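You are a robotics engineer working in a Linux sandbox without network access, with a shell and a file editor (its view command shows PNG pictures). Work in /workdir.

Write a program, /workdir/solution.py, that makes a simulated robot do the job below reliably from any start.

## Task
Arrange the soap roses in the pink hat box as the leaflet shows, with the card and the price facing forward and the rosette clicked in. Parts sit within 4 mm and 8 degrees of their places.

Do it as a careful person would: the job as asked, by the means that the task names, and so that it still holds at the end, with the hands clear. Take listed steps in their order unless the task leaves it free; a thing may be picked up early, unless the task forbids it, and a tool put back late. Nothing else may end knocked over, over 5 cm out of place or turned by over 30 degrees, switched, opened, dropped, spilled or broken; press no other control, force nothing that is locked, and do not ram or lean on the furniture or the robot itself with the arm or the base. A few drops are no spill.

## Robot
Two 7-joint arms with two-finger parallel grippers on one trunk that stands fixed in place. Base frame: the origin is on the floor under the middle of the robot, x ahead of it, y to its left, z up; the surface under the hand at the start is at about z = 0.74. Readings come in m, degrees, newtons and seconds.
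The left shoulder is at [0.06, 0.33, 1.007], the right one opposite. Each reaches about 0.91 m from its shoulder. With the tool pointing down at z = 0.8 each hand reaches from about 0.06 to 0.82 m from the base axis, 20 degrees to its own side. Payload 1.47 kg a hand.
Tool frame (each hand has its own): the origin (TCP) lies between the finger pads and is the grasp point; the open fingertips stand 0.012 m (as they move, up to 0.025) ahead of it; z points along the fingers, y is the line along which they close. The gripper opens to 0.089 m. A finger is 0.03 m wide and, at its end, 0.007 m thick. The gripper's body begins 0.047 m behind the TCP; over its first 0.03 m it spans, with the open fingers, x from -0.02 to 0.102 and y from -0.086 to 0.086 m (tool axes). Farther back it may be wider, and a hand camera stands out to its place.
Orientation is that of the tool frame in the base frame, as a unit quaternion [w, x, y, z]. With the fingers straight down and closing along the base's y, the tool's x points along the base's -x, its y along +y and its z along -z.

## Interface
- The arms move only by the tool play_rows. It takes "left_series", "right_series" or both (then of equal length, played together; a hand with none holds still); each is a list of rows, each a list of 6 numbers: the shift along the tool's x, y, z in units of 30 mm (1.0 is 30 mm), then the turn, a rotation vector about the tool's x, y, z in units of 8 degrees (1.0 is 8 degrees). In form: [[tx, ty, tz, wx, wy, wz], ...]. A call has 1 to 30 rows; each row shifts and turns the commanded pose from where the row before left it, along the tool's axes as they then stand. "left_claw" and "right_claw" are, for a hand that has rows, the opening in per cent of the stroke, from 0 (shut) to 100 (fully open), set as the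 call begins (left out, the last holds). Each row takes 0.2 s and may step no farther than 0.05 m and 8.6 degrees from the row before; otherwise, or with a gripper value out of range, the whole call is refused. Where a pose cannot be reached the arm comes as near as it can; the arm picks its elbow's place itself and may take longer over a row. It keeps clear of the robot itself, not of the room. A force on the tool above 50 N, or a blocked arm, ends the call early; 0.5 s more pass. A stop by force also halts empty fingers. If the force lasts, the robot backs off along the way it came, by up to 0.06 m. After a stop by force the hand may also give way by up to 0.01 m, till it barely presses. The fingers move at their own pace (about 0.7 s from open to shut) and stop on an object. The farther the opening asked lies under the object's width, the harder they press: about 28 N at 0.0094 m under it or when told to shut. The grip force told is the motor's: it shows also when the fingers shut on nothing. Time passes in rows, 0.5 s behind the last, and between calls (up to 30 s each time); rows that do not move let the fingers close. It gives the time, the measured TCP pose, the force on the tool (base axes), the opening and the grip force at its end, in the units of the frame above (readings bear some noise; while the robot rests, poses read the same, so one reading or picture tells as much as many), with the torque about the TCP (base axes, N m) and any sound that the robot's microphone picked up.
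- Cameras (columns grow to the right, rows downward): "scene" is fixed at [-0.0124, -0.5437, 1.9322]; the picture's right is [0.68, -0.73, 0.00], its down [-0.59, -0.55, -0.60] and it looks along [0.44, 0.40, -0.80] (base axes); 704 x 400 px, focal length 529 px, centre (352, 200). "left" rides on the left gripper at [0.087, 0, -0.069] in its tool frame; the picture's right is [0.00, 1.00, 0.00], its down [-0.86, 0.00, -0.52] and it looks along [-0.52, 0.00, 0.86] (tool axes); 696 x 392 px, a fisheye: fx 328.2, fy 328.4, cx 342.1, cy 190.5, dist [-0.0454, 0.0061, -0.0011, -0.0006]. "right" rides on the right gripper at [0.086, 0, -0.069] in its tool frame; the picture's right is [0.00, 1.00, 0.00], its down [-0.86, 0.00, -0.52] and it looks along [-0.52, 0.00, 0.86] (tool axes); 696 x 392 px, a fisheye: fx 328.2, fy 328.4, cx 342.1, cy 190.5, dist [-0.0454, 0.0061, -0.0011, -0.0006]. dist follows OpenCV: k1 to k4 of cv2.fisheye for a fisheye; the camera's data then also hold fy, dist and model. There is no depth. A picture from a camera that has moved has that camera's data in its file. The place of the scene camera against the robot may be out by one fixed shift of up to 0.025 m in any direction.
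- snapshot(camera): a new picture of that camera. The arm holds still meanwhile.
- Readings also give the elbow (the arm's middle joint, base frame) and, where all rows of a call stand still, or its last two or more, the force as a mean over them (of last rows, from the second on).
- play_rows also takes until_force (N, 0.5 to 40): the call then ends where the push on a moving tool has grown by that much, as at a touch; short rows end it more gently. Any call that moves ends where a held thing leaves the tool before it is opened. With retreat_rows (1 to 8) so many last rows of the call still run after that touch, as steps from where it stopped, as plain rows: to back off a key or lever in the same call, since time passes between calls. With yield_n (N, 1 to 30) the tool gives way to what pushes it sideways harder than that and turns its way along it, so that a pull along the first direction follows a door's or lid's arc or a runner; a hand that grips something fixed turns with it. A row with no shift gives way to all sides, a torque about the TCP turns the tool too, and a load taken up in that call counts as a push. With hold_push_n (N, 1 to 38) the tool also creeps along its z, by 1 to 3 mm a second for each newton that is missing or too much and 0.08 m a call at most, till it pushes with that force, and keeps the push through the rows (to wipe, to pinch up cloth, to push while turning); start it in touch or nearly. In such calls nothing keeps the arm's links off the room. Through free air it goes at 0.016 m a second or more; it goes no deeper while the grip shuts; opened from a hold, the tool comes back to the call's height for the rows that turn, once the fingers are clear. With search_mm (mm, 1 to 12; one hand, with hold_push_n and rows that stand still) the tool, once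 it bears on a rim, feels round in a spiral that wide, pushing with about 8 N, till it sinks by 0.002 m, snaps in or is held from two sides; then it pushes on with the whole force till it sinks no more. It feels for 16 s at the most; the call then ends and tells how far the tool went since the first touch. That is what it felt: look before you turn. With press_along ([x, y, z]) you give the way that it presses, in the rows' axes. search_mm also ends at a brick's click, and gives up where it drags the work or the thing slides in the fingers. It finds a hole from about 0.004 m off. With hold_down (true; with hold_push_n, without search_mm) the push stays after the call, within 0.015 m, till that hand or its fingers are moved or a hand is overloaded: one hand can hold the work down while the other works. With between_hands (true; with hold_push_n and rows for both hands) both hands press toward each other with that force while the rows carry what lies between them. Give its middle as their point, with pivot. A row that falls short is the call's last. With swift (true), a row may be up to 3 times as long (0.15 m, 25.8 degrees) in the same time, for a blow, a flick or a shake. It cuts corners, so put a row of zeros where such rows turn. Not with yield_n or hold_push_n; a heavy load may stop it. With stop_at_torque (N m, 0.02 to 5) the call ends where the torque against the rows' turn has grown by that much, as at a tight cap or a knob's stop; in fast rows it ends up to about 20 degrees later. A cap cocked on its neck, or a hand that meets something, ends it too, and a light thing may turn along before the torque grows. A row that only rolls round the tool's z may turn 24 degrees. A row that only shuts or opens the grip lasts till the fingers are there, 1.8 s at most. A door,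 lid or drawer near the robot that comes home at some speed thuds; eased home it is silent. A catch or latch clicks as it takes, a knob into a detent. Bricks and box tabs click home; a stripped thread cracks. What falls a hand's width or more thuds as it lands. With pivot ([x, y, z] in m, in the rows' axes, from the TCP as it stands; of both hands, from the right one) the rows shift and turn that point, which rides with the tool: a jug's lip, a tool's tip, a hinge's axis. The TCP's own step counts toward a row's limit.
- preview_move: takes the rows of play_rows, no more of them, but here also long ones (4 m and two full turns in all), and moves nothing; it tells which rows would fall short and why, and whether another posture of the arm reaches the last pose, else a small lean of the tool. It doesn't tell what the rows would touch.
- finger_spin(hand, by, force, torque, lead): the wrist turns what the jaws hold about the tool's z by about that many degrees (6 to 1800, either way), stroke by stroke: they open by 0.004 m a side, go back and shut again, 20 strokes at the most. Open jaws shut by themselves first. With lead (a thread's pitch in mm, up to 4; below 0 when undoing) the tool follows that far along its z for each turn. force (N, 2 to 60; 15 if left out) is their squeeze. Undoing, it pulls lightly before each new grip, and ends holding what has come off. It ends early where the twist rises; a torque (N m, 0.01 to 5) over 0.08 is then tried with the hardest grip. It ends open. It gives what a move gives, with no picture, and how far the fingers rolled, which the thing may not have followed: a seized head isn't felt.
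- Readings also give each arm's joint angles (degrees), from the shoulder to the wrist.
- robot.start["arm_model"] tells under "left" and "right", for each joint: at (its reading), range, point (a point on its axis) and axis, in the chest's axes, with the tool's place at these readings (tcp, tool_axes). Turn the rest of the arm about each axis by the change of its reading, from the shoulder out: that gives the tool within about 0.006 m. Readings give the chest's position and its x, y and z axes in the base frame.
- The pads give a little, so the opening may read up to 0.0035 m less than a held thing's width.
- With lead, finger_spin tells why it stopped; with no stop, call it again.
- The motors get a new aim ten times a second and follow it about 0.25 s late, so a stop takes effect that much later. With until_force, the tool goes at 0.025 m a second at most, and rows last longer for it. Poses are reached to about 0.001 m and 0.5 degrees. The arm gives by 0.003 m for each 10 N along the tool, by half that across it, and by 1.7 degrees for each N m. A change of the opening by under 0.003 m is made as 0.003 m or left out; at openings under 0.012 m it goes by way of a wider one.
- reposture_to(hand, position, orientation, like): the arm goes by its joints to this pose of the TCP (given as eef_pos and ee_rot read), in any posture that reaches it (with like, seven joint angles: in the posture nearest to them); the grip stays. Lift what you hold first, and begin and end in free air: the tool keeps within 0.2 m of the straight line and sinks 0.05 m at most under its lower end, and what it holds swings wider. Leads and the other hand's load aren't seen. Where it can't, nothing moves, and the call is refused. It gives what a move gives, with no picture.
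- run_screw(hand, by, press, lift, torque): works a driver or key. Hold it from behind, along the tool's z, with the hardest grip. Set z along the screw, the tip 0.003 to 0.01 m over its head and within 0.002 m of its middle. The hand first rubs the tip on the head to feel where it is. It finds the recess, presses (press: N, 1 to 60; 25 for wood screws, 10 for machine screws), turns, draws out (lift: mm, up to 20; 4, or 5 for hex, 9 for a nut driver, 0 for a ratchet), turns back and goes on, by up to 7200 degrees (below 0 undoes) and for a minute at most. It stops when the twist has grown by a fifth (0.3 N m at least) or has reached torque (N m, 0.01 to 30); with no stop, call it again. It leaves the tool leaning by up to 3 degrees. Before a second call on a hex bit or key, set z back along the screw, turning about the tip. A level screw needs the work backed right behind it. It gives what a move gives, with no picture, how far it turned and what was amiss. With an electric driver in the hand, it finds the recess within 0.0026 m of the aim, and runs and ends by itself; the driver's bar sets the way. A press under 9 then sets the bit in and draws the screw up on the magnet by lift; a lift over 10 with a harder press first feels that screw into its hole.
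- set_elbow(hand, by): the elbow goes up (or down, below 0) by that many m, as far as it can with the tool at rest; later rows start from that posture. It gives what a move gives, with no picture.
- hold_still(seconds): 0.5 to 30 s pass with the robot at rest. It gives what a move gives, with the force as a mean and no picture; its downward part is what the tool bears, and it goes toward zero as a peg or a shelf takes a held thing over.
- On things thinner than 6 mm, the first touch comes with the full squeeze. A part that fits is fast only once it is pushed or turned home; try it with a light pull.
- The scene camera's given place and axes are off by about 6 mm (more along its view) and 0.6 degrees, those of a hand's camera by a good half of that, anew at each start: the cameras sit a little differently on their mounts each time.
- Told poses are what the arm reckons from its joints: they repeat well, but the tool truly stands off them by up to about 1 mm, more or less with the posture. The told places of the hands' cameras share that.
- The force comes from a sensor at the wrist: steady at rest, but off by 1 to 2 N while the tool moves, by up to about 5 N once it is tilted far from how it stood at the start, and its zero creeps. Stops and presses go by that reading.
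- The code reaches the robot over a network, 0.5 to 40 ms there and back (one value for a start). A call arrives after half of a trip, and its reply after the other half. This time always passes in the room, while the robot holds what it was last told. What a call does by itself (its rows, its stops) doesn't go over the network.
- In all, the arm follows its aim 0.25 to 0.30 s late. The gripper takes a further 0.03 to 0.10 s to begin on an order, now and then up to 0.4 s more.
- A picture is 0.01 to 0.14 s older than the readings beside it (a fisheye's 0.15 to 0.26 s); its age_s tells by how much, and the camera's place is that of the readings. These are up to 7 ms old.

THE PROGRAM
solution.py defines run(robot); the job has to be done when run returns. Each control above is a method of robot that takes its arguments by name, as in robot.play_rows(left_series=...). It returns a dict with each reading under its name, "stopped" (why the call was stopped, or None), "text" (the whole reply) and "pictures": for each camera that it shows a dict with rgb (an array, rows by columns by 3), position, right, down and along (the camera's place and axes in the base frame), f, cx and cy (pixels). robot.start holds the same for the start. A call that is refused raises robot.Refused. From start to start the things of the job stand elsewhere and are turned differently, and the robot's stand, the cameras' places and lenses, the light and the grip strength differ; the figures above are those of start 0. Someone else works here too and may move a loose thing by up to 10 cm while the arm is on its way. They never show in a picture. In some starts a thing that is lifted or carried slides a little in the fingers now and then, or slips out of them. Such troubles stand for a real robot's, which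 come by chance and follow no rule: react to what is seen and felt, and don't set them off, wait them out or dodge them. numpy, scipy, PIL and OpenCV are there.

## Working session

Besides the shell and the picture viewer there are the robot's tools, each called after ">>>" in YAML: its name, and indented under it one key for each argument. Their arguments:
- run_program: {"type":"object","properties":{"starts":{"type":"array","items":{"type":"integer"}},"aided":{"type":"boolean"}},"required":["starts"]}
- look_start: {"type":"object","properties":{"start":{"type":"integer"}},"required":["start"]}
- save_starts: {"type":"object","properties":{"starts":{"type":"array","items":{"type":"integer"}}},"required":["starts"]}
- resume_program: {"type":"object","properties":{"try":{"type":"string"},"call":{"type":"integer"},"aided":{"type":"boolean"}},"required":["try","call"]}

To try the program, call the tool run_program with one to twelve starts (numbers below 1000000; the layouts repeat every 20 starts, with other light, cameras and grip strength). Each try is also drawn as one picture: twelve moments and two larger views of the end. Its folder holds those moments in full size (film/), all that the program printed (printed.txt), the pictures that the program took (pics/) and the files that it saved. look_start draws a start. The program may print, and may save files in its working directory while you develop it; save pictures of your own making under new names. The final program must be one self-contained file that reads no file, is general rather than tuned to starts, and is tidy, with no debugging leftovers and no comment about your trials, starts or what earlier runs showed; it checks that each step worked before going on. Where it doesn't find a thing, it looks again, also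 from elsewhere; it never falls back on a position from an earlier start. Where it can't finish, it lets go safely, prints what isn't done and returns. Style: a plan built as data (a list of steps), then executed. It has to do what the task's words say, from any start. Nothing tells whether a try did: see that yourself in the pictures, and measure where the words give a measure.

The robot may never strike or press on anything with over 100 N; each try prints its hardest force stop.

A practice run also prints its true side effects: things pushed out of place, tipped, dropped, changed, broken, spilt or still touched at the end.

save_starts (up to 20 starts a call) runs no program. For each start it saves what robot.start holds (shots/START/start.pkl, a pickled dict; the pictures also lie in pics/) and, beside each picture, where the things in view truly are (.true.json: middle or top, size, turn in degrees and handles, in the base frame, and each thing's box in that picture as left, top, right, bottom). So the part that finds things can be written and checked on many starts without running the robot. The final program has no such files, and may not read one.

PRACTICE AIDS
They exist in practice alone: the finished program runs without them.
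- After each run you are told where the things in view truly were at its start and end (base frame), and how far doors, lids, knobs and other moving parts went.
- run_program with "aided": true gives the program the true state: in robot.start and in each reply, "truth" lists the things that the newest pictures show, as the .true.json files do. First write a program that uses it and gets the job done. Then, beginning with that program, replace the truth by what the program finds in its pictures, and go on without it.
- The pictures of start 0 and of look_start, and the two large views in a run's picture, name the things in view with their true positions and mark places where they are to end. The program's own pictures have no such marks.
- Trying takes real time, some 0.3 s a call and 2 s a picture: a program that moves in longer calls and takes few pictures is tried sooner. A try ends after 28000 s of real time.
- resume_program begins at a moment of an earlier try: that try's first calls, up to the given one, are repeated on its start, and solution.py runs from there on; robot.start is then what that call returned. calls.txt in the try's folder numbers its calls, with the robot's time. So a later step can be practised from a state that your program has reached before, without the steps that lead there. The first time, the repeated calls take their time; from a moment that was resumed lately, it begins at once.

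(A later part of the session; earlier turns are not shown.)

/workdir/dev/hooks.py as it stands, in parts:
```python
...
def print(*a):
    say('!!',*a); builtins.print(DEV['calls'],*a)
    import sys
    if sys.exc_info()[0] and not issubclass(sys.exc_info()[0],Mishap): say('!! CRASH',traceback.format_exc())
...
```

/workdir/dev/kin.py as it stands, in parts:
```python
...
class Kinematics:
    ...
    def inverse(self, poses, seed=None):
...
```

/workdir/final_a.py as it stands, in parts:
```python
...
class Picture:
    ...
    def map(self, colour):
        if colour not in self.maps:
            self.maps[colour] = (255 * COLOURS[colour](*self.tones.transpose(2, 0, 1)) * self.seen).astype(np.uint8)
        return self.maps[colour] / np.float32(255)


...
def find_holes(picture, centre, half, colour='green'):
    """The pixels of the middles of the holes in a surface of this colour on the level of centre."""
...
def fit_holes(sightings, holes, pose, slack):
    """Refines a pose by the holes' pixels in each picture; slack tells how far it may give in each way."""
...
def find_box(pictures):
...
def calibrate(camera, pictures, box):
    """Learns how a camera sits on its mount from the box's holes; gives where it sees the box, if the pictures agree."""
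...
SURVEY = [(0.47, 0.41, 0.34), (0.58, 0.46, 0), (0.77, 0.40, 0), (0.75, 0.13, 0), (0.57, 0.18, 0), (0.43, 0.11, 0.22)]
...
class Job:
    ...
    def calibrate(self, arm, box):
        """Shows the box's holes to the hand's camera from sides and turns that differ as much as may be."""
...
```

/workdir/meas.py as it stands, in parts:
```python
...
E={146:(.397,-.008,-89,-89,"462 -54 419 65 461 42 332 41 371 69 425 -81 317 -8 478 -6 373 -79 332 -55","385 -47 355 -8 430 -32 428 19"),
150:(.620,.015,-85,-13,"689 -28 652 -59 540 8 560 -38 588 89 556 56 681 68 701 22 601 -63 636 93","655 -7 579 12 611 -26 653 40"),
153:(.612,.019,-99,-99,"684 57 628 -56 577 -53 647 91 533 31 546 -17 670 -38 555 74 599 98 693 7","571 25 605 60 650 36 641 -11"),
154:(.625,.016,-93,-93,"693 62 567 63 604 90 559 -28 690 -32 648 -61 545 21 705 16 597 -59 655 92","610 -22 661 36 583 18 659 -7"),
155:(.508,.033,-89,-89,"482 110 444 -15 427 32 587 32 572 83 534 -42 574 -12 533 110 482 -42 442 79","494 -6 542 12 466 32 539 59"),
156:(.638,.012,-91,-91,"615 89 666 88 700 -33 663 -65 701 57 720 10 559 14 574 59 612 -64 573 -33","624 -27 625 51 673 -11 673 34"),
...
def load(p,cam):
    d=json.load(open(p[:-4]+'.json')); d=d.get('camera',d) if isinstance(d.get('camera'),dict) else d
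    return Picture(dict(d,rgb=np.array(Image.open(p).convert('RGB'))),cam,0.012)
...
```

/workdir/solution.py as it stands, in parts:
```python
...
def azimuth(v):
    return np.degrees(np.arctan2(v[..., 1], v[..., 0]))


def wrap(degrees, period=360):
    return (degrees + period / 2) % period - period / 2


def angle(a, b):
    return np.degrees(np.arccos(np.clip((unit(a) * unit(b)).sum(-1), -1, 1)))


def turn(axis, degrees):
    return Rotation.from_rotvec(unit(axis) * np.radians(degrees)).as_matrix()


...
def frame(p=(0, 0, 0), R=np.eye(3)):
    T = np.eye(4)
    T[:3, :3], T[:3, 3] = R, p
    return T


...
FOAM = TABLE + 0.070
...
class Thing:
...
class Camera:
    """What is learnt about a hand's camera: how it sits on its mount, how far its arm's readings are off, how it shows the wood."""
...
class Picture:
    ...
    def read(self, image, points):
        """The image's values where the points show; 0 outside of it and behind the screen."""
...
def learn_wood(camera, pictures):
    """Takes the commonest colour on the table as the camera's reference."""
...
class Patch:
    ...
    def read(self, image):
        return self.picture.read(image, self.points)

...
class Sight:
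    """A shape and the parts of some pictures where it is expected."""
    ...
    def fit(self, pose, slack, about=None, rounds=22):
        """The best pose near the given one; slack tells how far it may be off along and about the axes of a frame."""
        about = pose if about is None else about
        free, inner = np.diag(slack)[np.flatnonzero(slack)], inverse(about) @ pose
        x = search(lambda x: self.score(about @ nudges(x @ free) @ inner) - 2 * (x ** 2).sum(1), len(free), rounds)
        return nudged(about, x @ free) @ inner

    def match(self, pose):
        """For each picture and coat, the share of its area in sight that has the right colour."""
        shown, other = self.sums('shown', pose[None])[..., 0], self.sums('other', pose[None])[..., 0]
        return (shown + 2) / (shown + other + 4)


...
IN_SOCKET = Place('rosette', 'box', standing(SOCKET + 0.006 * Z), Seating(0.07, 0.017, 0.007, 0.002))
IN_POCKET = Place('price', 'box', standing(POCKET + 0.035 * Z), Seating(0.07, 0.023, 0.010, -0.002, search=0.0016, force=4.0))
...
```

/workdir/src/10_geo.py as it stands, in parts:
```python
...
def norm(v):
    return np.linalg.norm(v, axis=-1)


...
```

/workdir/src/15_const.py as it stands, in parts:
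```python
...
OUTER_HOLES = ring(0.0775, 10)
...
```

```bash
cd /workdir && cat > meas2.py <<'EOF'
exec(open('meas.py').read().split("for s,(x,y")[0])
for s,(x,y,yaw,ry,o,r) in E.items():
    box=frame([x,y,FOAM],turn(Z,yaw-90))
    P=[p for p in sorted(glob.glob(f'runs/046_start{s}/pics/*_right.png'),key=lambda p:int(os.path.basename(p).split('_')[0]))]
    cam=Camera(); learn_wood(cam,[load(p,cam) for p in P[1:7]]); pics=[load(p,cam) for p in P[-2:]]
    out=[]
    for pl in (IN_POCKET,IN_SOCKET):
        seat=box@pl.pose; S=Sight(Thing(pl.kind,seat).coats,pics,seat)
        q=S.fit(seat,[.002,.002,.002,.08,.08,.15])
        out.append('%s lean %.1f yaw %.1f shift %s match %s'%(pl.kind,angle(q[:3,2],-Z),wrap(azimuth(q[:3,0])-azimuth(seat[:3,0])),(1000*(q[:3,3]-seat[:3,3])).round(1),S.match(q).ravel().round(2)))
    print(s,' | '.join(out))
EOF
python meas2.py; sed -n 1975,2025p solution.py
```

```text
146 price lean 58.2 yaw -11.4 shift [9.  0.9 3. ] match [0.75 0.92] | rosette lean 8.7 yaw 0.1 shift [ 3.7 -1.2  2.5] match [0.82 0.91 0.8  0.92]
150 price lean 8.8 yaw -0.9 shift [-7.5 -2.7  1.5] match [0.84 0.95] | rosette lean 3.0 yaw 1.1 shift [-4.6  1.5 -3.3] match [0.55 0.91 0.87 0.95]
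153 price lean 4.7 yaw 2.3 shift [-0.3  0.5 -0.6] match [0.79 0.9 ] | rosette lean 7.4 yaw 1.2 shift [1.2 1.  1.7] match [0.79 0.89 0.85 0.94]
154 price lean 56.7 yaw -0.9 shift [13.1  1.1  1.9] match [0.46 0.89] | rosette lean 7.3 yaw 1.7 shift [-1.6  7.1  0.8] match [0.87 0.92 0.85 0.95]
155 price lean 52.5 yaw -4.1 shift [11.   0.6 -1.2] match [0.54 0.9 ] | rosette lean 5.1 yaw 0.4 shift [-1.9  3.5 -0.7] match [0.84 0.93 0.88 0.95]
156 price lean 54.4 yaw -17.4 shift [ 8.8 -3.6  2. ] match [0.64 0.94] | rosette lean 6.4 yaw 0.5 shift [-0.8 -0.6 -1.1] match [0.82 0.92 0.89 0.95]
157 price lean 9.3 yaw -1.0 shift [-6.4 -1.   1.9] match [0.83 0.94] | rosette lean 6.7 yaw -0.5 shift [-2.4  0.1 -0.7] match [0.84 0.93 0.86 0.95]
158 price lean 5.3 yaw 0.5 shift [ 0.7 -0.5 -0.5] match [0.89 0.92] | rosette lean 7.2 yaw 0.3 shift [2.7 0.1 1. ] match [0.78 0.91 0.9  0.96]
159 price lean 11.3 yaw -1.1 shift [-11.2   5.7  -0.2] match [0.85 0.94] | rosette lean 6.7 yaw -0.9 shift [-7.5  8.9 -0.2] match [0.86 0.93 0.87 0.95]
160 price lean 14.5 yaw -1.8 shift [ 0.4 -0.2  3.5] match [0.62 0.94] | rosette lean 4.6 yaw 1.3 shift [-0.4  5.2 -2.4] match [0.79 0.92 0.87 0.94]
        aside = self.box.pose[:3, 1]
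        for swing in (0.35, 0.15):
            if self.shows(thing, [arm.view(thing.at, [ahead + side * swing * aside - Z], ignore=[thing], distance=0.18) for side in (1, -1)]):
                return
        self.scene.forget(thing)
        raise Mishap(f'the {thing.name} is not in its place')

    def put(self, place):
        arm = self.fetch(place)
        arm.heard = ''
        thing = self.seat(arm, place)
        self.snapped |= thing.kind == 'rosette' and 'snap' in arm.heard
        self.verify(arm, thing)

    def click_in(self):
        """Takes the loose rosette by its post, turns it to the front and pushes it down till it snaps."""
        def plan(arm):
            tools, seated = rosette.pose @ BY_POST.holds, self.seat_of(IN_SOCKET) @ BY_POST.holds
            paths = np.stack([shifted(tools, 0.05 * Z), tools, seated], 1)
            return arm.choose(paths, BY_POST.costs, [(gripper_balls(BY_POST.opened), 0.0005)] * 3, ignore=[rosette, self.box, arm.other])

        if self.snapped:
            return
        rosette = self.filling(IN_SOCKET)
        arm = min(self.arms, key=lambda arm: (not plan(arm), norm(arm.pose[:3, 3] - rosette.at)))
        arm.other.park()
        self.verify(arm, rosette)
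        arm.attain(lambda: plan(arm), 'press the rosette')
        arm.claw(BY_POST.opened)
        if not self.align([arm.look()]):
            raise Mishap('the box is not where it was expected')
        move, arm.heard = arm.attain(lambda: plan(arm), 'press the rosette'), ''
        with self.gripping(arm, BY_POST, move.poses[1]):
            arm.slide(shifted(move.poses[2], 0.003 * Z), guard=6)
            for force in (8, 15, 22, 29):
                if 'snap' not in arm.heard:
                    arm.probe(shifted(move.poses[2], -0.001 * force * Z), guard=force)
        self.snapped = 'snap' in arm.heard
        self.verify(arm, rosette)
        if not self.snapped:
            raise Mishap('the rosette does not click in')

    @contextmanager
    def gripping(self, arm, grip, tool):
        """Goes down to a part of the box, grips it for a while and goes up again."""
        try:
            if arm.slide(tool, guard=4) > 0.003:
                raise Mishap(f'the fingers met something at the {grip.part}')
            arm.claw(grip.shut)
            if not grip.feels[0] < arm.width < grip.feels[1]:
                raise Mishap(f'the fingers missed the {grip.part}')
```

```bash
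cd /workdir && ls runs/046_start146/film; cat > meas3.py <<'EOF'
exec(open('meas.py').read().split("for s,(x,y")[0])
import cv2
rows=[]
for s in (146,154,155,156,159):
    x,y,yaw,ry,o,r=E[s]
    P=[p for p in sorted(glob.glob(f'runs/046_start{s}/pics/*_right.png'),key=lambda p:int(os.path.basename(p).split('_')[0]))]
    for p in P[-2:]:
        d=json.load(open(p[:-4]+'.json')); d=d.get('camera',d) if isinstance(d.get('camera'),dict) else d
        print(s,os.path.basename(p),np.round(d['position'],3),np.round(d['along'],2))
    rows.append(np.hstack([np.array(Image.open(p).convert('RGB')) for p in P[-2:]]))
Image.fromarray(np.vstack(rows[:4])).save('/tmp/endpairs.png')
EOF
python meas3.py
```

```text
00_0s.png
01_48s.png
02_95s.png
03_159s.png
04_247s.png
05_385s.png
06_587s.png
07_763s.png
08_943s.png
09_1103s.png
10_1361s.png
11_1636s.png
146 1142_right.png [0.369 0.037 1.108] [ 0.12 -0.42 -0.9 ]
146 1146_right.png [ 0.369 -0.055  1.108] [ 0.22  0.1  -0.97]
154 1144_right.png [0.6   0.062 1.109] [ 0.12 -0.42 -0.9 ]
154 1147_right.png [ 0.6   -0.03   1.109] [ 0.13  0.08 -0.99]
155 1178_right.png [0.482 0.082 1.108] [ 0.12 -0.42 -0.9 ]
155 1182_right.png [ 0.483 -0.01   1.108] [ 0.13  0.08 -0.99]
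156 1081_right.png [0.614 0.056 1.108] [ 0.12 -0.42 -0.9 ]
156 1084_right.png [ 0.614 -0.036  1.108] [ 0.13  0.08 -0.99]
159 1263_right.png [0.594 0.097 1.108] [ 0.12 -0.42 -0.9 ]
159 1266_right.png [0.594 0.006 1.108] [ 0.13  0.08 -0.99]
```

View /tmp/endpairs.png

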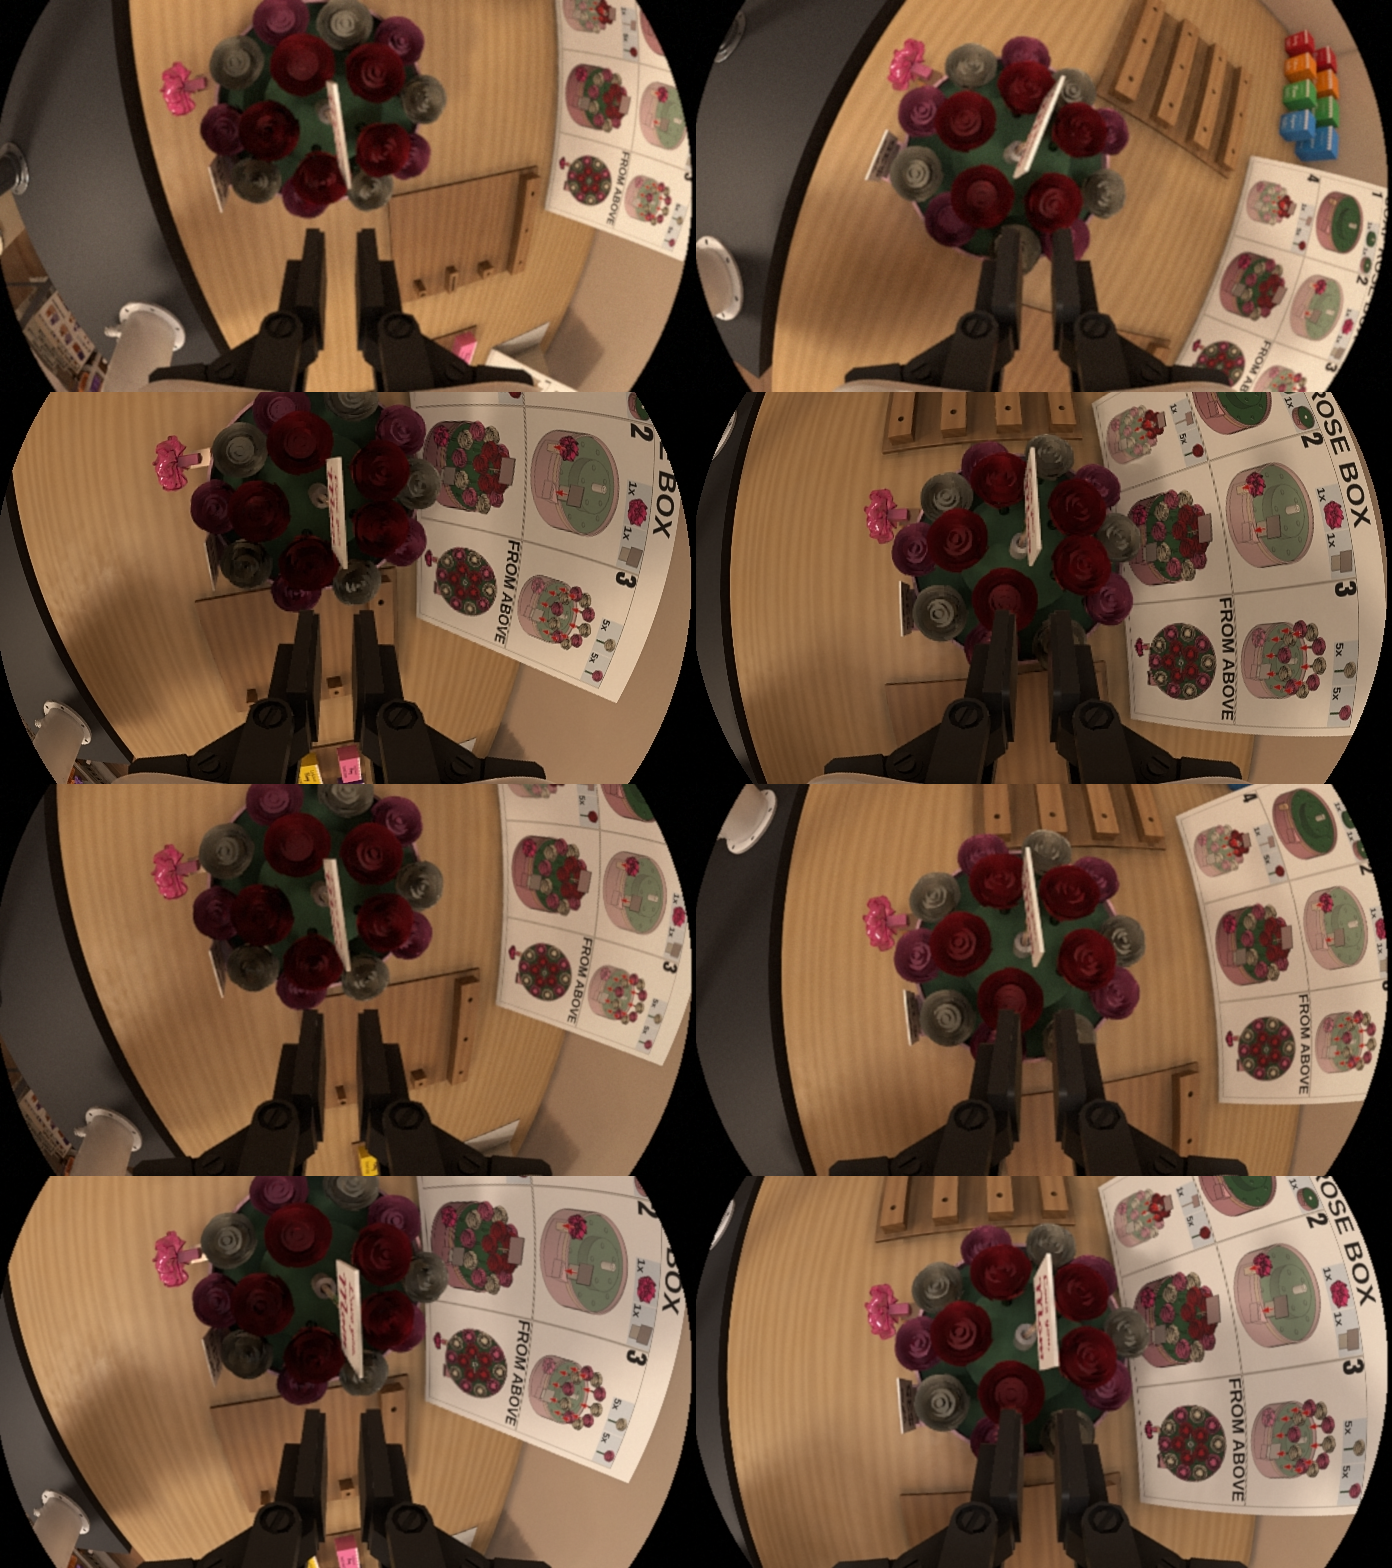

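```bash
cd /workdir && cat > meas4.py <<'EOF'
exec(open('meas.py').read().split("for s,(x,y")[0])
import cv2
def data(p):
    d=json.load(open(p[:-4]+'.json')); return d.get('camera',d) if isinstance(d.get('camera'),dict) else d
num=lambda p:int(os.path.basename(p).split('_')[0])
tiles=[]
for s,(x,y,yaw,ry,o,r) in E.items():
    box=frame([x,y,FOAM],turn(Z,yaw-90))
    allp={h:sorted(glob.glob(f'runs/046_start{s}/pics/*_{h}.png'),key=num) for h in ('left','right')}
    cams={}
    for h in allp:
        cams[h]=Camera(); learn_wood(cams[h],[load(p,cams[h]) for p in allp[h][1:7]])
    row=[]
    for pl in (IN_POCKET,IN_SOCKET):
        seat=box@pl.pose; c=[]
        for h in allp:
            for p in allp[h]:
                d=data(p); v=seat[:3,3]-np.array(d['position']); n=norm(v)
                if .15<n<.21 and (v/n)@np.array(d['along'])>.93 and -(v/n)@box[:3,0]>.5 and v[2]/n<-.5: c.append((num(p),h,p))
        c.sort()
        pairs=[(a,b) for a,b in zip(c,c[1:]) if a[1]==b[1] and 0<b[0]-a[0]<8]
        best=None
        for a,b in pairs:
            pics=[load(k[2],cams[k[1]]) for k in (a,b)]
            S=Sight(Thing(pl.kind,seat).coats,pics,seat); q=S.fit(seat,[.002,.002,.002,.08,.08,.15]); m=S.match(q)
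            if m.min()>.6:
                best=a[2]
                print(s,pl.kind,a[0],b[0],'lean %.1f yaw %.1f shift %s match %s'%(angle(q[:3,2],-Z),wrap(azimuth(q[:3,0])-azimuth(seat[:3,0])),(1000*(q[:3,3]-seat[:3,3])).round(1),m.ravel().round(2)))
        if best is None: print(s,pl.kind,'no pair',[k[0] for k in c])
        elif pl is IN_POCKET: tiles.append(np.array(Image.open(best).convert('RGB').resize((464,261))))
while len(tiles)%3: tiles.append(0*tiles[0])
Image.fromarray(np.vstack([np.hstack(tiles[i:i+3]) for i in range(0,len(tiles),3)])).save('/tmp/fronts.png')
EOF
python meas4.py
```

```text
146 price no pair [344]
146 rosette no pair []
150 price no pair [383, 405]
150 rosette no pair []
153 price 357 360 lean 7.1 yaw 1.3 shift [ 1.4 -1.  -2.9] match [0.94 0.93]
153 rosette no pair [252, 275]
154 price no pair [294]
154 rosette no pair []
155 price no pair [379]
155 rosette no pair []
156 price no pair [265]
156 rosette no pair []
157 price no pair [290, 596]
157 rosette no pair []
158 price no pair [347, 371]
158 rosette no pair [284, 307]
159 price no pair []
159 rosette no pair []
160 price no pair [270, 296]
160 rosette no pair []
```

View /tmp/fronts.png

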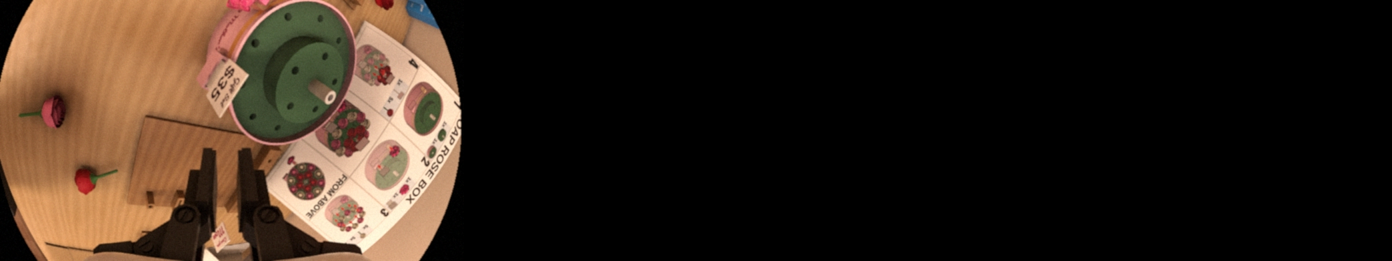

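```bash
cd /workdir && sed -n 1962,1980p solution.py; sed -i 's/if .15<n<.21 and (v\/n)@np.array(d\[.along.\])>.93 and -(v\/n)@box\[:3,0\]>.5 and v\[2\]\/n<-.5/if .13<n<.27 and (v\/n)@np.array(d["along"])>.8 and -(v\/n)@box[:3,0]>.25/' meas4.py && sed -i 's/0<b\[0\]-a\[0\]<8/0<b[0]-a[0]<10/' meas4.py && python meas4.py
```

```text
            return seated
        seat, (pivot, slack, within) = self.seat_of(thing.place), PLAY[thing.kind]
        sight = Sight(thing.coats, pictures, seat)
        pose = sight.fit(seat, slack, seat @ frame(pivot * Z))
        if thing.kind == 'rosette':
            thing.pose = pose
        return sight.match(pose).max(0).min() > 0.55 and norm(pose[:3, 3] - seat[:3, 3]) < within

    def verify(self, arm, thing):
        """Checks that the thing stays in its place; a doubt is settled by closer looks."""
        if thing.kind == 'rose' and self.shows(thing, [arm.look()]):
            return
        ahead = -self.box.pose[:3, 0] * {'price': 0.7, 'card': 0.35}.get(thing.kind, 0.1)
        aside = self.box.pose[:3, 1]
        for swing in (0.35, 0.15):
            if self.shows(thing, [arm.view(thing.at, [ahead + side * swing * aside - Z], ignore=[thing], distance=0.18) for side in (1, -1)]):
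                return
        self.scene.forget(thing)
        raise Mishap(f'the {thing.name} is not in its place')
146 price 341 344 lean 7.5 yaw 1.0 shift [ 2.4  1.7 -1. ] match [0.95 0.93]
146 rosette no pair [249, 259, 341, 344]
150 price 402 405 lean 2.9 yaw 0.2 shift [-3.6  1.7 -0.4] match [0.9  0.91]
150 rosette no pair [316, 383, 402, 405, 575, 579, 1088, 1215]
153 price 357 360 lean 7.1 yaw 1.3 shift [ 1.4 -1.  -2.9] match [0.94 0.93]
153 rosette no pair [125, 135, 246, 252, 275, 315, 336, 357, 360, 638]
154 price 291 294 lean 14.5 yaw 1.2 shift [ 5.2  3.  -6.4] match [0.9  0.89]
154 price 712 719 lean 11.1 yaw -0.3 shift [ 2.1  1.4 -0.5] match [0.92 0.91]
154 rosette no pair [200, 272, 291, 294, 373, 549, 759]
155 price 376 379 lean 10.5 yaw -0.3 shift [ 2.7  1.7 -0.1] match [0.93 0.94]
155 rosette no pair [376, 379, 729, 752]
156 price 285 289 lean 8.3 yaw 0.7 shift [ 3.6 -0.8 -0.5] match [0.94 0.94]
156 rosette no pair [193, 265, 289, 669, 676, 720]
157 price 285 290 lean 7.5 yaw -0.2 shift [ 0.3 -0.6  1.2] match [0.92 0.93]
157 price 716 723 lean 5.8 yaw -0.7 shift [ 1.4 -0.4  1.8] match [0.94 0.94]
157 rosette no pair [267, 290, 596, 659, 711]
158 price 368 371 lean 7.1 yaw 0.2 shift [1.5 1.8 1.2] match [0.94 0.92]
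158 rosette no pair [278, 284, 307, 347, 368, 371, 1161]
159 price 282 286 lean 9.2 yaw 0.6 shift [-5.5  8.4 -4.5] match [0.94 0.94]
159 rosette no pair [193, 263, 282, 286, 554, 929]
160 price 292 296 lean 7.1 yaw -0.8 shift [0.6 3.5 0. ] match [0.94 0.95]
160 price 729 736 lean 25.7 yaw -23.9 shift [-2.9 -1.1  7. ] match [0.92 0.91]
160 rosette no pair [197, 270, 296, 778]
```

View /tmp/fronts.png

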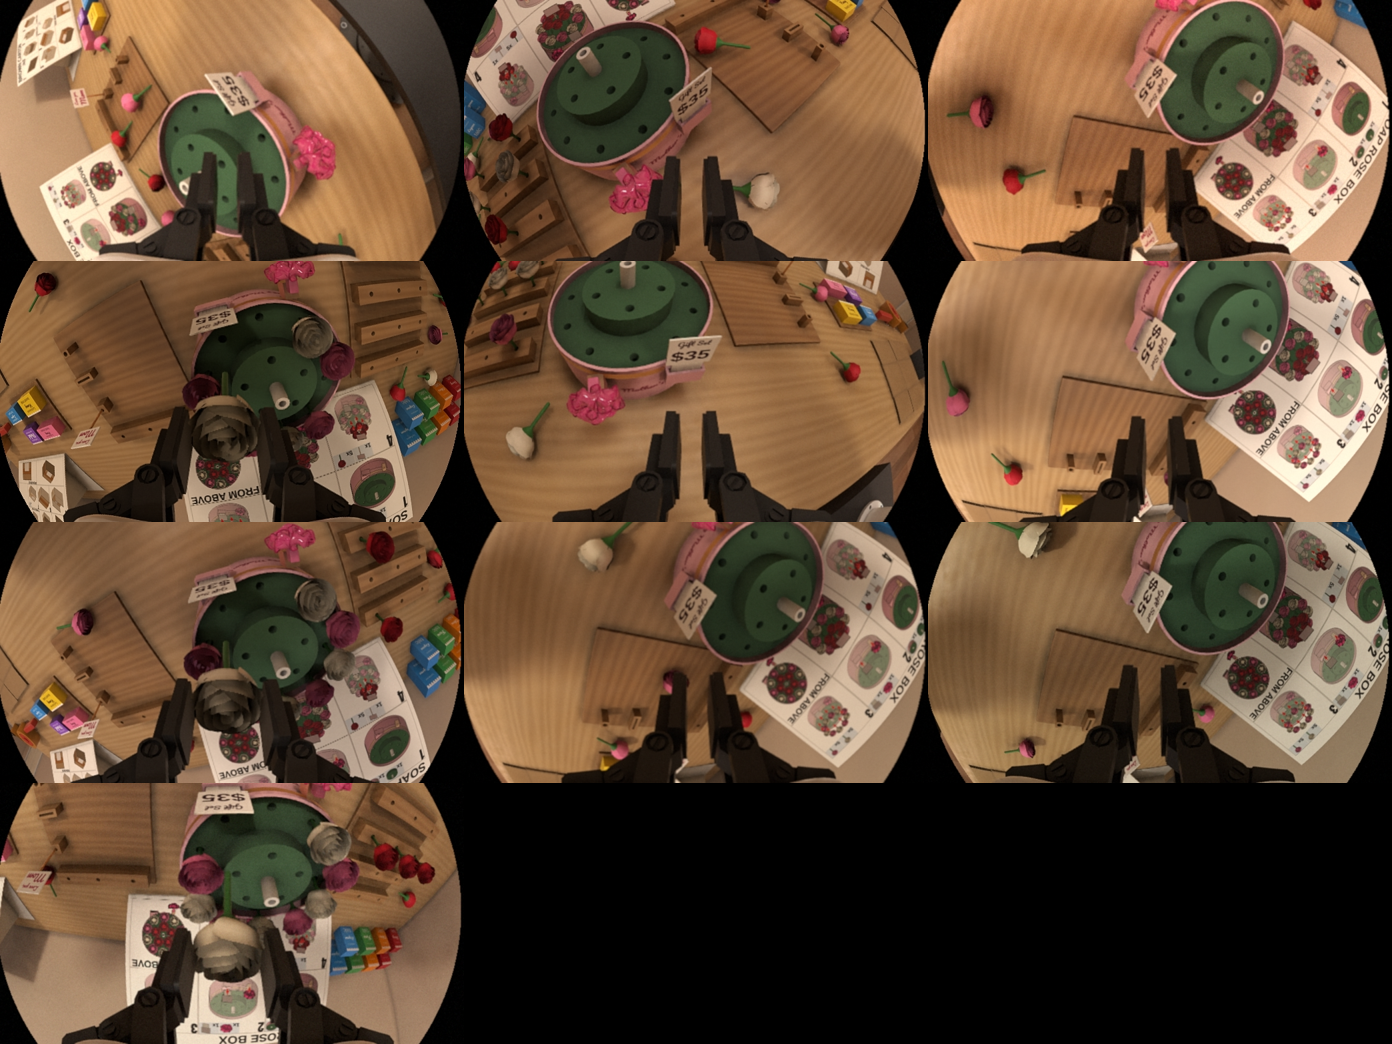

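```bash
cd /workdir && grep -n "^def calibrate\|^def find_box\|def measure_box\|def align\|^class Camera\|^class Picture\|^def fit_holes\|^def find_riser\|def survey\|^PLAY" solution.py; sed -n '/^class Camera/,/^class Patch/p' solution.py | head -110; sed -n '/^def calibrate/,/^def [a-z_]*(.*$/p' solution.py | head -60; sed -n '/    def measure_box/,/    def align/p' solution.py; grep -n -A4 "^PLAY" solution.py
```

```text
378:class Camera:
386:class Picture:
689:def fit_holes(sightings, holes, pose, slack):
727:def find_box(pictures):
740:def find_riser(pictures, box):
755:def calibrate(camera, pictures, box):
1473:PLAY = {'rose': (0, [0.001, 0.001, 0.001, 0, 0, 0], 0.014), 'rosette': (0, [0.0005, 0.0005, 0.002, 0.05, 0.05, 0.25], 0.012),
1525:    def survey(self):
1662:    def measure_box(self, pictures):
1673:    def align(self, pictures):
class Camera:
    """What is learnt about a hand's camera: how it sits on its mount, how far its arm's readings are off, how it shows the wood."""

    def __init__(self):
        self.offset, self.shift = np.eye(4), np.zeros(3)
        self.wood = None


class Picture:
    """A fisheye picture with its place, and maps of how well each pixel fits the job's colours."""

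    def __init__(self, data, camera, opening):
        self.rgb, self.camera, self.opening = data['rgb'], camera, opening
        self.maps, self.screen = {}, None
        told = np.column_stack([data['right'], data['down'], data['along']])
        self.told = frame(data['position'], Rotation.from_matrix(told).as_matrix())
        self.focal, self.centre = np.array([data['f'], data['fy']]), np.array([data['cx'], data['cy']])
        self.lens = np.r_[data['dist'][::-1], 1]
        self.size = np.array(self.rgb.shape[1::-1])

    @property
    def pose(self):
        return shifted(self.told, self.camera.shift) @ self.camera.offset

    @property
    def eye(self):
        return self.pose[:3, 3]

    def project(self, points, pose=None):
        pose = self.pose if pose is None else pose
        v = (points - pose[:3, 3]) @ pose[:3, :3]
        r = np.hypot(v[..., 0], v[..., 1]) + 1e-12
        theta = np.minimum(np.arctan2(r, v[..., 2]), 1.6)
        return v[..., :2] * (theta * np.polyval(self.lens, theta ** 2) / r)[..., None] * self.focal + self.centre

    def rays(self, pixels):
        xy = (np.asarray(pixels, float) - self.centre) / self.focal
        r = theta = norm(xy) + 1e-12
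        for _ in range(6):
            theta = r / np.polyval(self.lens, np.minimum(theta, 1.6) ** 2)
        v = np.concatenate([xy * (np.sin(theta) / r)[..., None], np.cos(theta)[..., None]], -1)
        return v @ self.pose[:3, :3].T

    def on_level(self, pixels, z):
        rays = self.rays(pixels)
        return self.eye + rays * ((z - self.eye[2]) / np.minimum(rays[..., 2], -1e-3))[..., None]

    def hides(self, points):
        """Which of the points lie behind the screen, a drum as wide as the box, given by the middle of its top."""
        sight, off = self.eye - points, (self.screen - points)[..., :2]
        below = (self.screen[2] - points[..., 2]) / np.maximum(sight[..., 2], 1e-3)
        share = np.clip((off * sight[..., :2]).sum(-1) / (norm(sight[..., :2]) ** 2 + 1e-9), 0, below)
        return (below > 0) & (norm(off - share[..., None] * sight[..., :2]) < BOX_RADIUS)

    def behind(self, screen):
        picture = copy(self)
        picture.screen = screen
        return picture

    def read(self, image, points):
        """The image's values where the points show; 0 outside of it and behind the screen."""
        pixels = self.project(points).astype(np.float32).reshape(-1, 2)
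        if self.screen is not None:
            pixels[self.hides(points).ravel()] = -9
        count = len(pixels)
        if not count:
            return np.zeros(points.shape[:-1] + image.shape[2:])
        pixels = np.resize(pixels, (-(-count // 500), 500, 2))
        values = cv2.remap(image, pixels, None, cv2.INTER_LINEAR)
        return values.reshape(-1, *image.shape[2:])[:count].reshape(*points.shape[:-1], *image.shape[2:])

    @property
    def raw_tones(self):
        """Per pixel the logarithms of brightness, red over green and blue over green."""
        r, g, b = np.log(cv2.GaussianBlur(self.rgb.astype(np.float32), (0, 0), 0.8) + 6).transpose(2, 0, 1)
        return np.dstack([np.maximum(np.maximum(r, g), b), r - g, b - g])

    @property
    def tones(self):
        return self.raw_tones - self.camera.wood

    @cached_property
    def seen(self):
        """1 where the pixel shows the room, 0 at the own fingers and the picture's edges."""
        seen = np.zeros(self.rgb.shape[:2], np.float32)
        cv2.circle(seen, tuple(self.centre.astype(int).tolist()), 325, 1.0, -1)
        seen[:3], seen[-32:] = 0, 0
        for block in finger_blocks(self.opening):
            corners = self.project(grid(*block), CAMERA @ self.camera.offset)
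            cv2.fillConvexPoly(seen, cv2.convexHull(corners.astype(np.int32)), 0.0)
        return cv2.erode(seen, np.ones((11, 11)))

    @cached_property
    def bare(self):
        """1 where nothing but wood shows."""
        return cv2.GaussianBlur(self.map('wood'), (0, 0), 1.2)

    def map(self, colour):
        if colour not in self.maps:
            self.maps[colour] = (255 * COLOURS[colour](*self.tones.transpose(2, 0, 1)) * self.seen).astype(np.uint8)
        return self.maps[colour] / np.float32(255)


def learn_wood(camera, pictures):
    """Takes the commonest colour on the table as the camera's reference."""
    table = grid(np.arange(0.25, 0.75, 0.01), np.arange(-0.45, 0.55, 0.01), [TABLE])
    tones = np.concatenate([p.read(p.raw_tones, table) for p in pictures])
    tones = tones[tones[:, 0] > np.log(60)]
    wood = np.median(tones, 0)
    for _ in range(4):
def calibrate(camera, pictures, box):
    """Learns how a camera sits on its mount from the box's holes; gives where it sees the box, if the pictures agree."""
    sightings = [(p, find_holes(p, box[:3, 3], 0.1)) for p in pictures]
    slack = np.r_[0.02, 0.02, 0.003, 0, 0, 0.2, [0.008] * 3, [0.015] * 3]
    x = np.zeros(12)
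    for within in (0.015, 0.004):
        holes = carry(nudged(box, x * slack), OUTER_HOLES)
        pairs = [(p, *pair_holes(p, pixels, holes, within)) for p, pixels in sightings]

        def misfit(x):
            placed, offset = carry(nudged(box, x * slack), OUTER_HOLES), nudged(np.eye(4), (x * slack)[6:])
            return np.concatenate([(p.project(placed[k], p.told @ offset) - pixels).ravel()
                                   for p, k, pixels in pairs] + [x])

        x = least_squares(misfit, x, loss='soft_l1').x
        camera.offset = nudged(np.eye(4), (x * slack)[6:])
    agree = sum(len(k) >= 5 for _, k, _ in pairs) >= 4 and np.std(misfit(x)[:-12]) < 1
    return nudged(box, x * slack)[:3, 3] if agree else None


def emptiness(pictures, points):
    def measure_box(self, pictures):
        """The box's pose by its open holes, and how many of the holes in sight bear that out and how many do not."""
        holes, riser = OUTER_HOLES, self.seated_riser
        sightings = [(picture, find_holes(picture, self.box.at + 0.014 * Z, 0.11)) for picture in pictures]
        if riser:
            holes = np.r_[holes, carry(inverse(self.box.pose) @ riser.pose, np.r_[INNER_HOLES, [TUBE * Z]])]
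            sightings += [(picture, find_holes(picture, riser.at + TUBE * Z, 0.02, 'paper')) for picture in pictures]
        level = shifted(self.box.pose, (FOAM - self.box.at[2]) * Z)
        pose, count = fit_holes(sightings, holes, level, np.array([0.002, 0.002, 0.0003, 0, 0, 0.005]))
        return pose, count, sum(len(pixels) for _, pixels in sightings) - count

    def align(self, pictures):
1473:PLAY = {'rose': (0, [0.001, 0.001, 0.001, 0, 0, 0], 0.014), 'rosette': (0, [0.0005, 0.0005, 0.002, 0.05, 0.05, 0.25], 0.012),
1474-        'price': (0.045, [0.0005, 0.0005, 0.001, 0.03, 0.03, 0.03], 0.007), 'card': (0.085, [0.001, 0.001, 0.001, 0.05, 0.05, 0.1], 0.01)}
1475-# Where an opening is felt for, round the place where it is seen.
1476-SEARCH = np.r_[[0 * Z], ring(1, 6)[[0, 3, 1, 4, 2, 5]]]
1477-# The corners of the part of the bench where the hands get at things well.
```

```bash
cd /workdir && sed -n '/    def survey/,/    def face_box/p' solution.py | head -90
```

```text
    def survey(self):
        pictures = []
        for arm in self.arms:
            arm.claw(0.0)
            arm.other.park()
            own = []
            for x, y, back in SURVEY:
                arm.go(frame([x, y * arm.side, 1.09], axes(-Z - back * X, -Y)) @ inverse(CAMERA))
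                own.append(arm.look())
            if arm.camera.wood is None:
                learn_wood(arm.camera, own)
            pictures += own
        if self.box is None:
            pose = find_box(pictures)
            if pose is None:
                raise Mishap('the box is not in sight')
            seen = np.array([self.calibrate(arm, pose) for arm in self.arms[::-1]])
            if norm(seen[0] - seen[1]) > 0.006:
                raise Mishap('the box moved while the cameras were set')
            for arm, at in zip(self.arms[::-1], seen):
                arm.correct(np.r_[seen.mean(0)[:2], FOAM] - at)
            if (pose := find_box(pictures)) is None:
                raise Mishap('the box is not in sight')
            self.box = Thing('box', pose)
            self.scene.things = [self.box]
        else:
            self.check_box(sorted(pictures, key=lambda picture: norm(picture.eye - self.box.at))[:4])
        missing, doubts = self.take_stock(pictures, 0.3)
        if missing:
            self.take_stock(pictures + self.look_round(doubts[:2]), 0.2, fallen=('card', '') in missing)
        self.scene.learn_heights(pictures)

    def check_box(self, pictures):
        """Finds the box again; if many holes are not where they belong, the empty riser may have come off its key."""
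        self.track_box(pictures)
        if self.seated_riser and not any(map(self.filling, [*IN_RISER, IN_TUBE])) and self.measure_box(pictures)[2] > 4:
            arm = self.nearest_arm(self.box.at)
            arm.other.park()
            with suppress(Mishap):
                self.verify(arm, self.seated_riser)

    def look_round(self, spots):
        """Pictures of these spots and of the bench all round the box's foot, each time from other places."""
        self.rounds += 1
        foot, pictures = np.r_[self.box.at[:2], TABLE + 0.02], []
        views = [(foot + (BOX_RADIUS + 0.03) * outward, outward, 0.7) for outward in ring(1, 8, first=17 * self.rounds)]
        views += [(spot, side, 0.4) for spot in spots for side in ring(1, 3, first=50 * self.rounds)]
        for spot, side, slant in views:
            arm = self.nearest_arm(spot - foot)
            with suppress(Mishap):
                arm.other.park()
                pictures.append(arm.view(spot, [-Z - slant * side], distance=0.22))
        return pictures

    def calibrate(self, arm, box):
        """Shows the box's holes to the hand's camera from sides and turns that differ as much as may be."""
        arm.other.park()
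        ways, tools = vantages()
        tools = shifted(tools, box[:3, 3] - 0.23 * ways)[ways[:, 2] < -0.8]
        costs, pictures = np.zeros(len(tools)), []
        for _ in range(5):
            arm.attain(lambda: arm.choose(tools[:, None], costs, [(arm.balls(), 0.02)]), 'look')
            pictures.append(arm.look())
            costs += 6 * np.exp(-(apart(tools, arm.pose) / 50) ** 2)
        if (seen := calibrate(arm.camera, pictures, box)) is None:
            raise Mishap('the box moved while the cameras were set')
        return seen

    def take_stock(self, pictures, least, fallen=False):
        """Lists the loose things that are still needed, the card also where it may have fallen.

        Gives what is not found, and the spots where it might be.
        """
        things = self.scene.things = [thing for thing in self.scene.things if thing.place or thing is self.box]
        if not self.thing('riser') and (pose := find_riser(pictures, self.box.pose)) is not None:
            things.append(Thing('riser', pose))
        needed = [(place.kind, place.colour) for place in self.places if not self.filling(place) and place.kind != 'riser']
        top = self.box.at + (0.05 if any(thing.kind == 'rose' for thing in things) else RIM) * Z
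        screened = [picture.behind(top) for picture in pictures]
        found = [thing for kind, colour in dict.fromkeys(needed) for thing in FINDERS[kind](screened, colour)]
        found += find_lying_card(screened) if fallen else []
        self.scene.boards = find_boards(pictures, [thing for thing in found if thing.upright and thing.score > 0.35])
        for thing in found:
            if thing.upright and not self.scene.on_board(thing.at) or thing.at[0] > 0.87 or abs(thing.at[1]) > 0.54:
                thing.score /= 2
            if thing.kind == 'rosette' and self.scene.height(thing.solids[0].pose[:3, 3]) > 0.06:
                thing.score /= 4
            thing.score *= 0.8 ** min(self.troubles_with(thing), 3)
        doubts = []
        for thing in sorted(found, key=lambda thing: -thing.score):
```

```bash
cd /workdir && cat > meas5.py <<'EOF'
exec(open('meas.py').read().split("for s,(x,y")[0])
num=lambda p:int(os.path.basename(p).split('_')[0])
V={146:(341,344),150:(402,405),153:(357,360),154:(291,294),155:(376,379),156:(285,289),157:(285,290),158:(368,371),159:(282,286),160:(292,296)}
for s,(x,y,yaw,ry,o,r) in E.items():
    allp={h:sorted(glob.glob(f'runs/046_start{s}/pics/*_{h}.png'),key=num) for h in ('left','right')}
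    h=[h for h in allp if V[s][0] in map(num,allp[h])][0]
    cam=Camera(); n=len(SURVEY); own=[load(p,cam) for p in allp[h][1:1+n]]; learn_wood(cam,own)
    b0=find_box(own); ok=b0 is not None and calibrate(cam,[load(p,cam) for p in allp[h][1+n:6+n]],b0) is not None
    pics=[load(p,cam) for p in allp[h] if num(p) in V[s]]
    box=frame([x,y,FOAM],turn(Z,yaw-90))
    sight=[(p,find_holes(p,box[:3,3],.11)) for p in pics]
    box,c=fit_holes(sight,OUTER_HOLES,box,np.array([.006,.006,.002,0,0,.03]))
    out=[]
    for pl,piv,sl in ((IN_POCKET,.058,[.001,.001,.001,.1,.05,.1]),(IN_SOCKET,0,[.001,.001,.002,.05,.05,.25])):
        seat=box@pl.pose; S=Sight(Thing(pl.kind,seat).coats,pics,seat); q=S.fit(seat,sl,seat@frame(piv*Z),rounds=35); d=inverse(seat)@q
        out.append('%s lean %.1f yaw %.1f shift %s match %s'%(pl.kind,angle(q[:3,2],-Z),wrap(azimuth(q[:3,0])-azimuth(seat[:3,0])),(1000*d[:3,3]).round(1),S.match(q).ravel().round(2)))
    print(s,h,'cal',ok,'holes',c,'|',' | '.join(out))
EOF
python meas5.py
```

```text
146 right cal True holes 7 | price lean 4.2 yaw 0.7 shift [-0.3 -0.2  0.2] match [0.98 0.96] | rosette lean 6.0 yaw 3.8 shift [-1.1  0.2 -1.1] match [0.3  0.96 0.41 0.96]
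150 right cal True holes 13 | price lean 0.5 yaw 1.1 shift [2.3 0.4 0.6] match [0.91 0.91] | rosette lean 4.5 yaw 2.1 shift [-1.1  0.4 -0.8] match [0.38 0.96 0.38 0.96]
153 right cal True holes 11 | price lean 3.6 yaw 0.2 shift [-0.2 -0.4  0.6] match [0.97 0.95] | rosette lean 2.8 yaw 5.2 shift [-1.2 -0.1 -1. ] match [0.47 0.83 0.52 0.96]
154 right cal True holes 9 | price lean 7.1 yaw 0.5 shift [-4.3  0.6  1.3] match [0.94 0.92] | rosette lean 2.9 yaw 5.5 shift [-1.3 -0.3 -1. ] match [0.5  0.5  0.45 0.93]
155 right cal True holes 12 | price lean 4.3 yaw -0.6 shift [-1.7 -0.4  0.3] match [0.96 0.96] | rosette lean 4.8 yaw 2.8 shift [-0.9  0.3 -1.2] match [0.4  0.96 0.44 0.95]
156 right cal True holes 9 | price lean 3.8 yaw 1.0 shift [-1.1  0.6  1.3] match [0.96 0.95] | rosette lean 4.2 yaw 4.3 shift [-1.5  0.4  0.4] match [0.5  0.38 0.44 0.93]
157 right cal True holes 9 | price lean 4.2 yaw 0.3 shift [-1.3  0.3  0.9] match [0.95 0.94] | rosette lean 1.7 yaw 3.6 shift [-1.  -0.1 -1.6] match [0.5  0.67 0.48 0.96]
158 right cal True holes 11 | price lean 3.9 yaw 0.4 shift [-0.1 -0.4  0.8] match [0.96 0.96] | rosette lean 3.5 yaw 5.4 shift [-1.1 -0.2 -1.1] match [0.5  0.76 0.51 0.96]
159 right cal True holes 8 | price lean 3.8 yaw 0.4 shift [-1.5  0.7  1. ] match [0.96 0.95] | rosette lean 4.3 yaw 5.9 shift [-1.   0.6 -0.7] match [0.5  0.5  0.4  0.91]
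160 right cal True holes 10 | price lean 3.2 yaw 0.1 shift [-0.4 -0.6  0.6] match [0.97 0.97] | rosette lean 9.4 yaw -8.5 shift [-0.3 -2.4 -0.1] match [ nan 0.5  0.32 0.84]/workdir/solution.py:352: RuntimeWarning: divide by zero encountered in divide
  return np.clip((x - low) / (high - low), 0, 1)
/workdir/solution.py:352: RuntimeWarning: invalid value encountered in divide
  return np.clip((x - low) / (high - low), 0, 1)
```

```bash
cd /workdir && cat > meas6.py <<'EOF'
exec(open('meas.py').read().split("for s,(x,y")[0])
num=lambda p:int(os.path.basename(p).split('_')[0])
def calibrated(paths):
    cam=Camera(); n=len(SURVEY); own=[load(p,cam) for p in paths[1:1+n]]; learn_wood(cam,own)
    b0=find_box(own); assert calibrate(cam,[load(p,cam) for p in paths[1+n:6+n]],b0) is not None
    return cam
def tell(pl,box,pics,piv,sl):
    seat=box@pl.pose; S=Sight(Thing(pl.kind,seat).coats,pics,seat); q=S.fit(seat,sl,seat@frame(piv*Z),rounds=35); d=inverse(seat)@q
    return '%s lean %.1f yaw %.1f shift %s match %s'%(pl.kind,angle(q[:3,2],-Z),wrap(azimuth(q[:3,0])-azimuth(seat[:3,0])),(1000*d[:3,3]).round(1),S.match(q).ravel().round(2))
for s,(x,y,yaw,ry,o,r) in E.items():
    allp={h:sorted(glob.glob(f'runs/046_start{s}/pics/*_{h}.png'),key=num) for h in ('left','right')}
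    cam=calibrated(allp['right']); box=frame([x,y,FOAM],turn(Z,yaw-90))
    print(s,tell(IN_SOCKET,box,[load(p,cam) for p in allp['right'][-2:]],0,[.0015,.0015,.002,.05,.05,.25]))
    if s==154:
        h=[h for h in allp if 712 in map(num,allp[h])][0]; cam=calibrated(allp[h]); pics=[load(p,cam) for p in allp[h] if num(p) in (712,719)]
        b,c=fit_holes([(p,find_holes(p,box[:3,3],.11)) for p in pics],OUTER_HOLES,box,np.array([.002,.002,.001,0,0,.01]))
        print('  later',c,tell(IN_POCKET,b,pics,.058,[.001,.001,.001,.1,.05,.1]))
EOF
python meas6.py 2>/dev/null; cmp solution.py final_a.py && echo unchanged
```

```text
146 rosette lean 5.2 yaw 0.3 shift [-0.7  0.9 -1.1] match [0.85 0.92 0.82 0.94]
150 rosette lean 5.3 yaw 2.1 shift [-0.5  1.1  2. ] match [0.58 0.93 0.87 0.94]
153 rosette lean 4.7 yaw 0.5 shift [-1.3 -0.3 -0.8] match [0.8  0.9  0.82 0.94]
154 rosette lean 2.9 yaw 0.4 shift [-0.6  0.4  0.9] match [0.87 0.93 0.85 0.94]
  later 3 price lean 7.3 yaw -1.1 shift [-4.2  1.2  0.5] match [0.95 0.94]
155 rosette lean 4.1 yaw -1.0 shift [-1.5  1.8  0.4] match [0.82 0.92 0.84 0.93]
156 rosette lean 6.5 yaw 2.1 shift [-1.8 -0.3  0.7] match [0.81 0.91 0.87 0.94]
157 rosette lean 5.8 yaw -0.7 shift [ 0.   0.  -0.2] match [0.84 0.92 0.85 0.94]
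158 rosette lean 5.4 yaw 0.6 shift [-0.6 -0.2 -0.4] match [0.78 0.9  0.87 0.95]
159 rosette lean 4.4 yaw 0.1 shift [ 1.1 -0.4  0.3] match [0.82 0.92 0.86 0.93]
160 rosette lean 4.4 yaw 1.9 shift [-0.3  1.8  2.5] match [0.8  0.92 0.87 0.94]
unchanged
```

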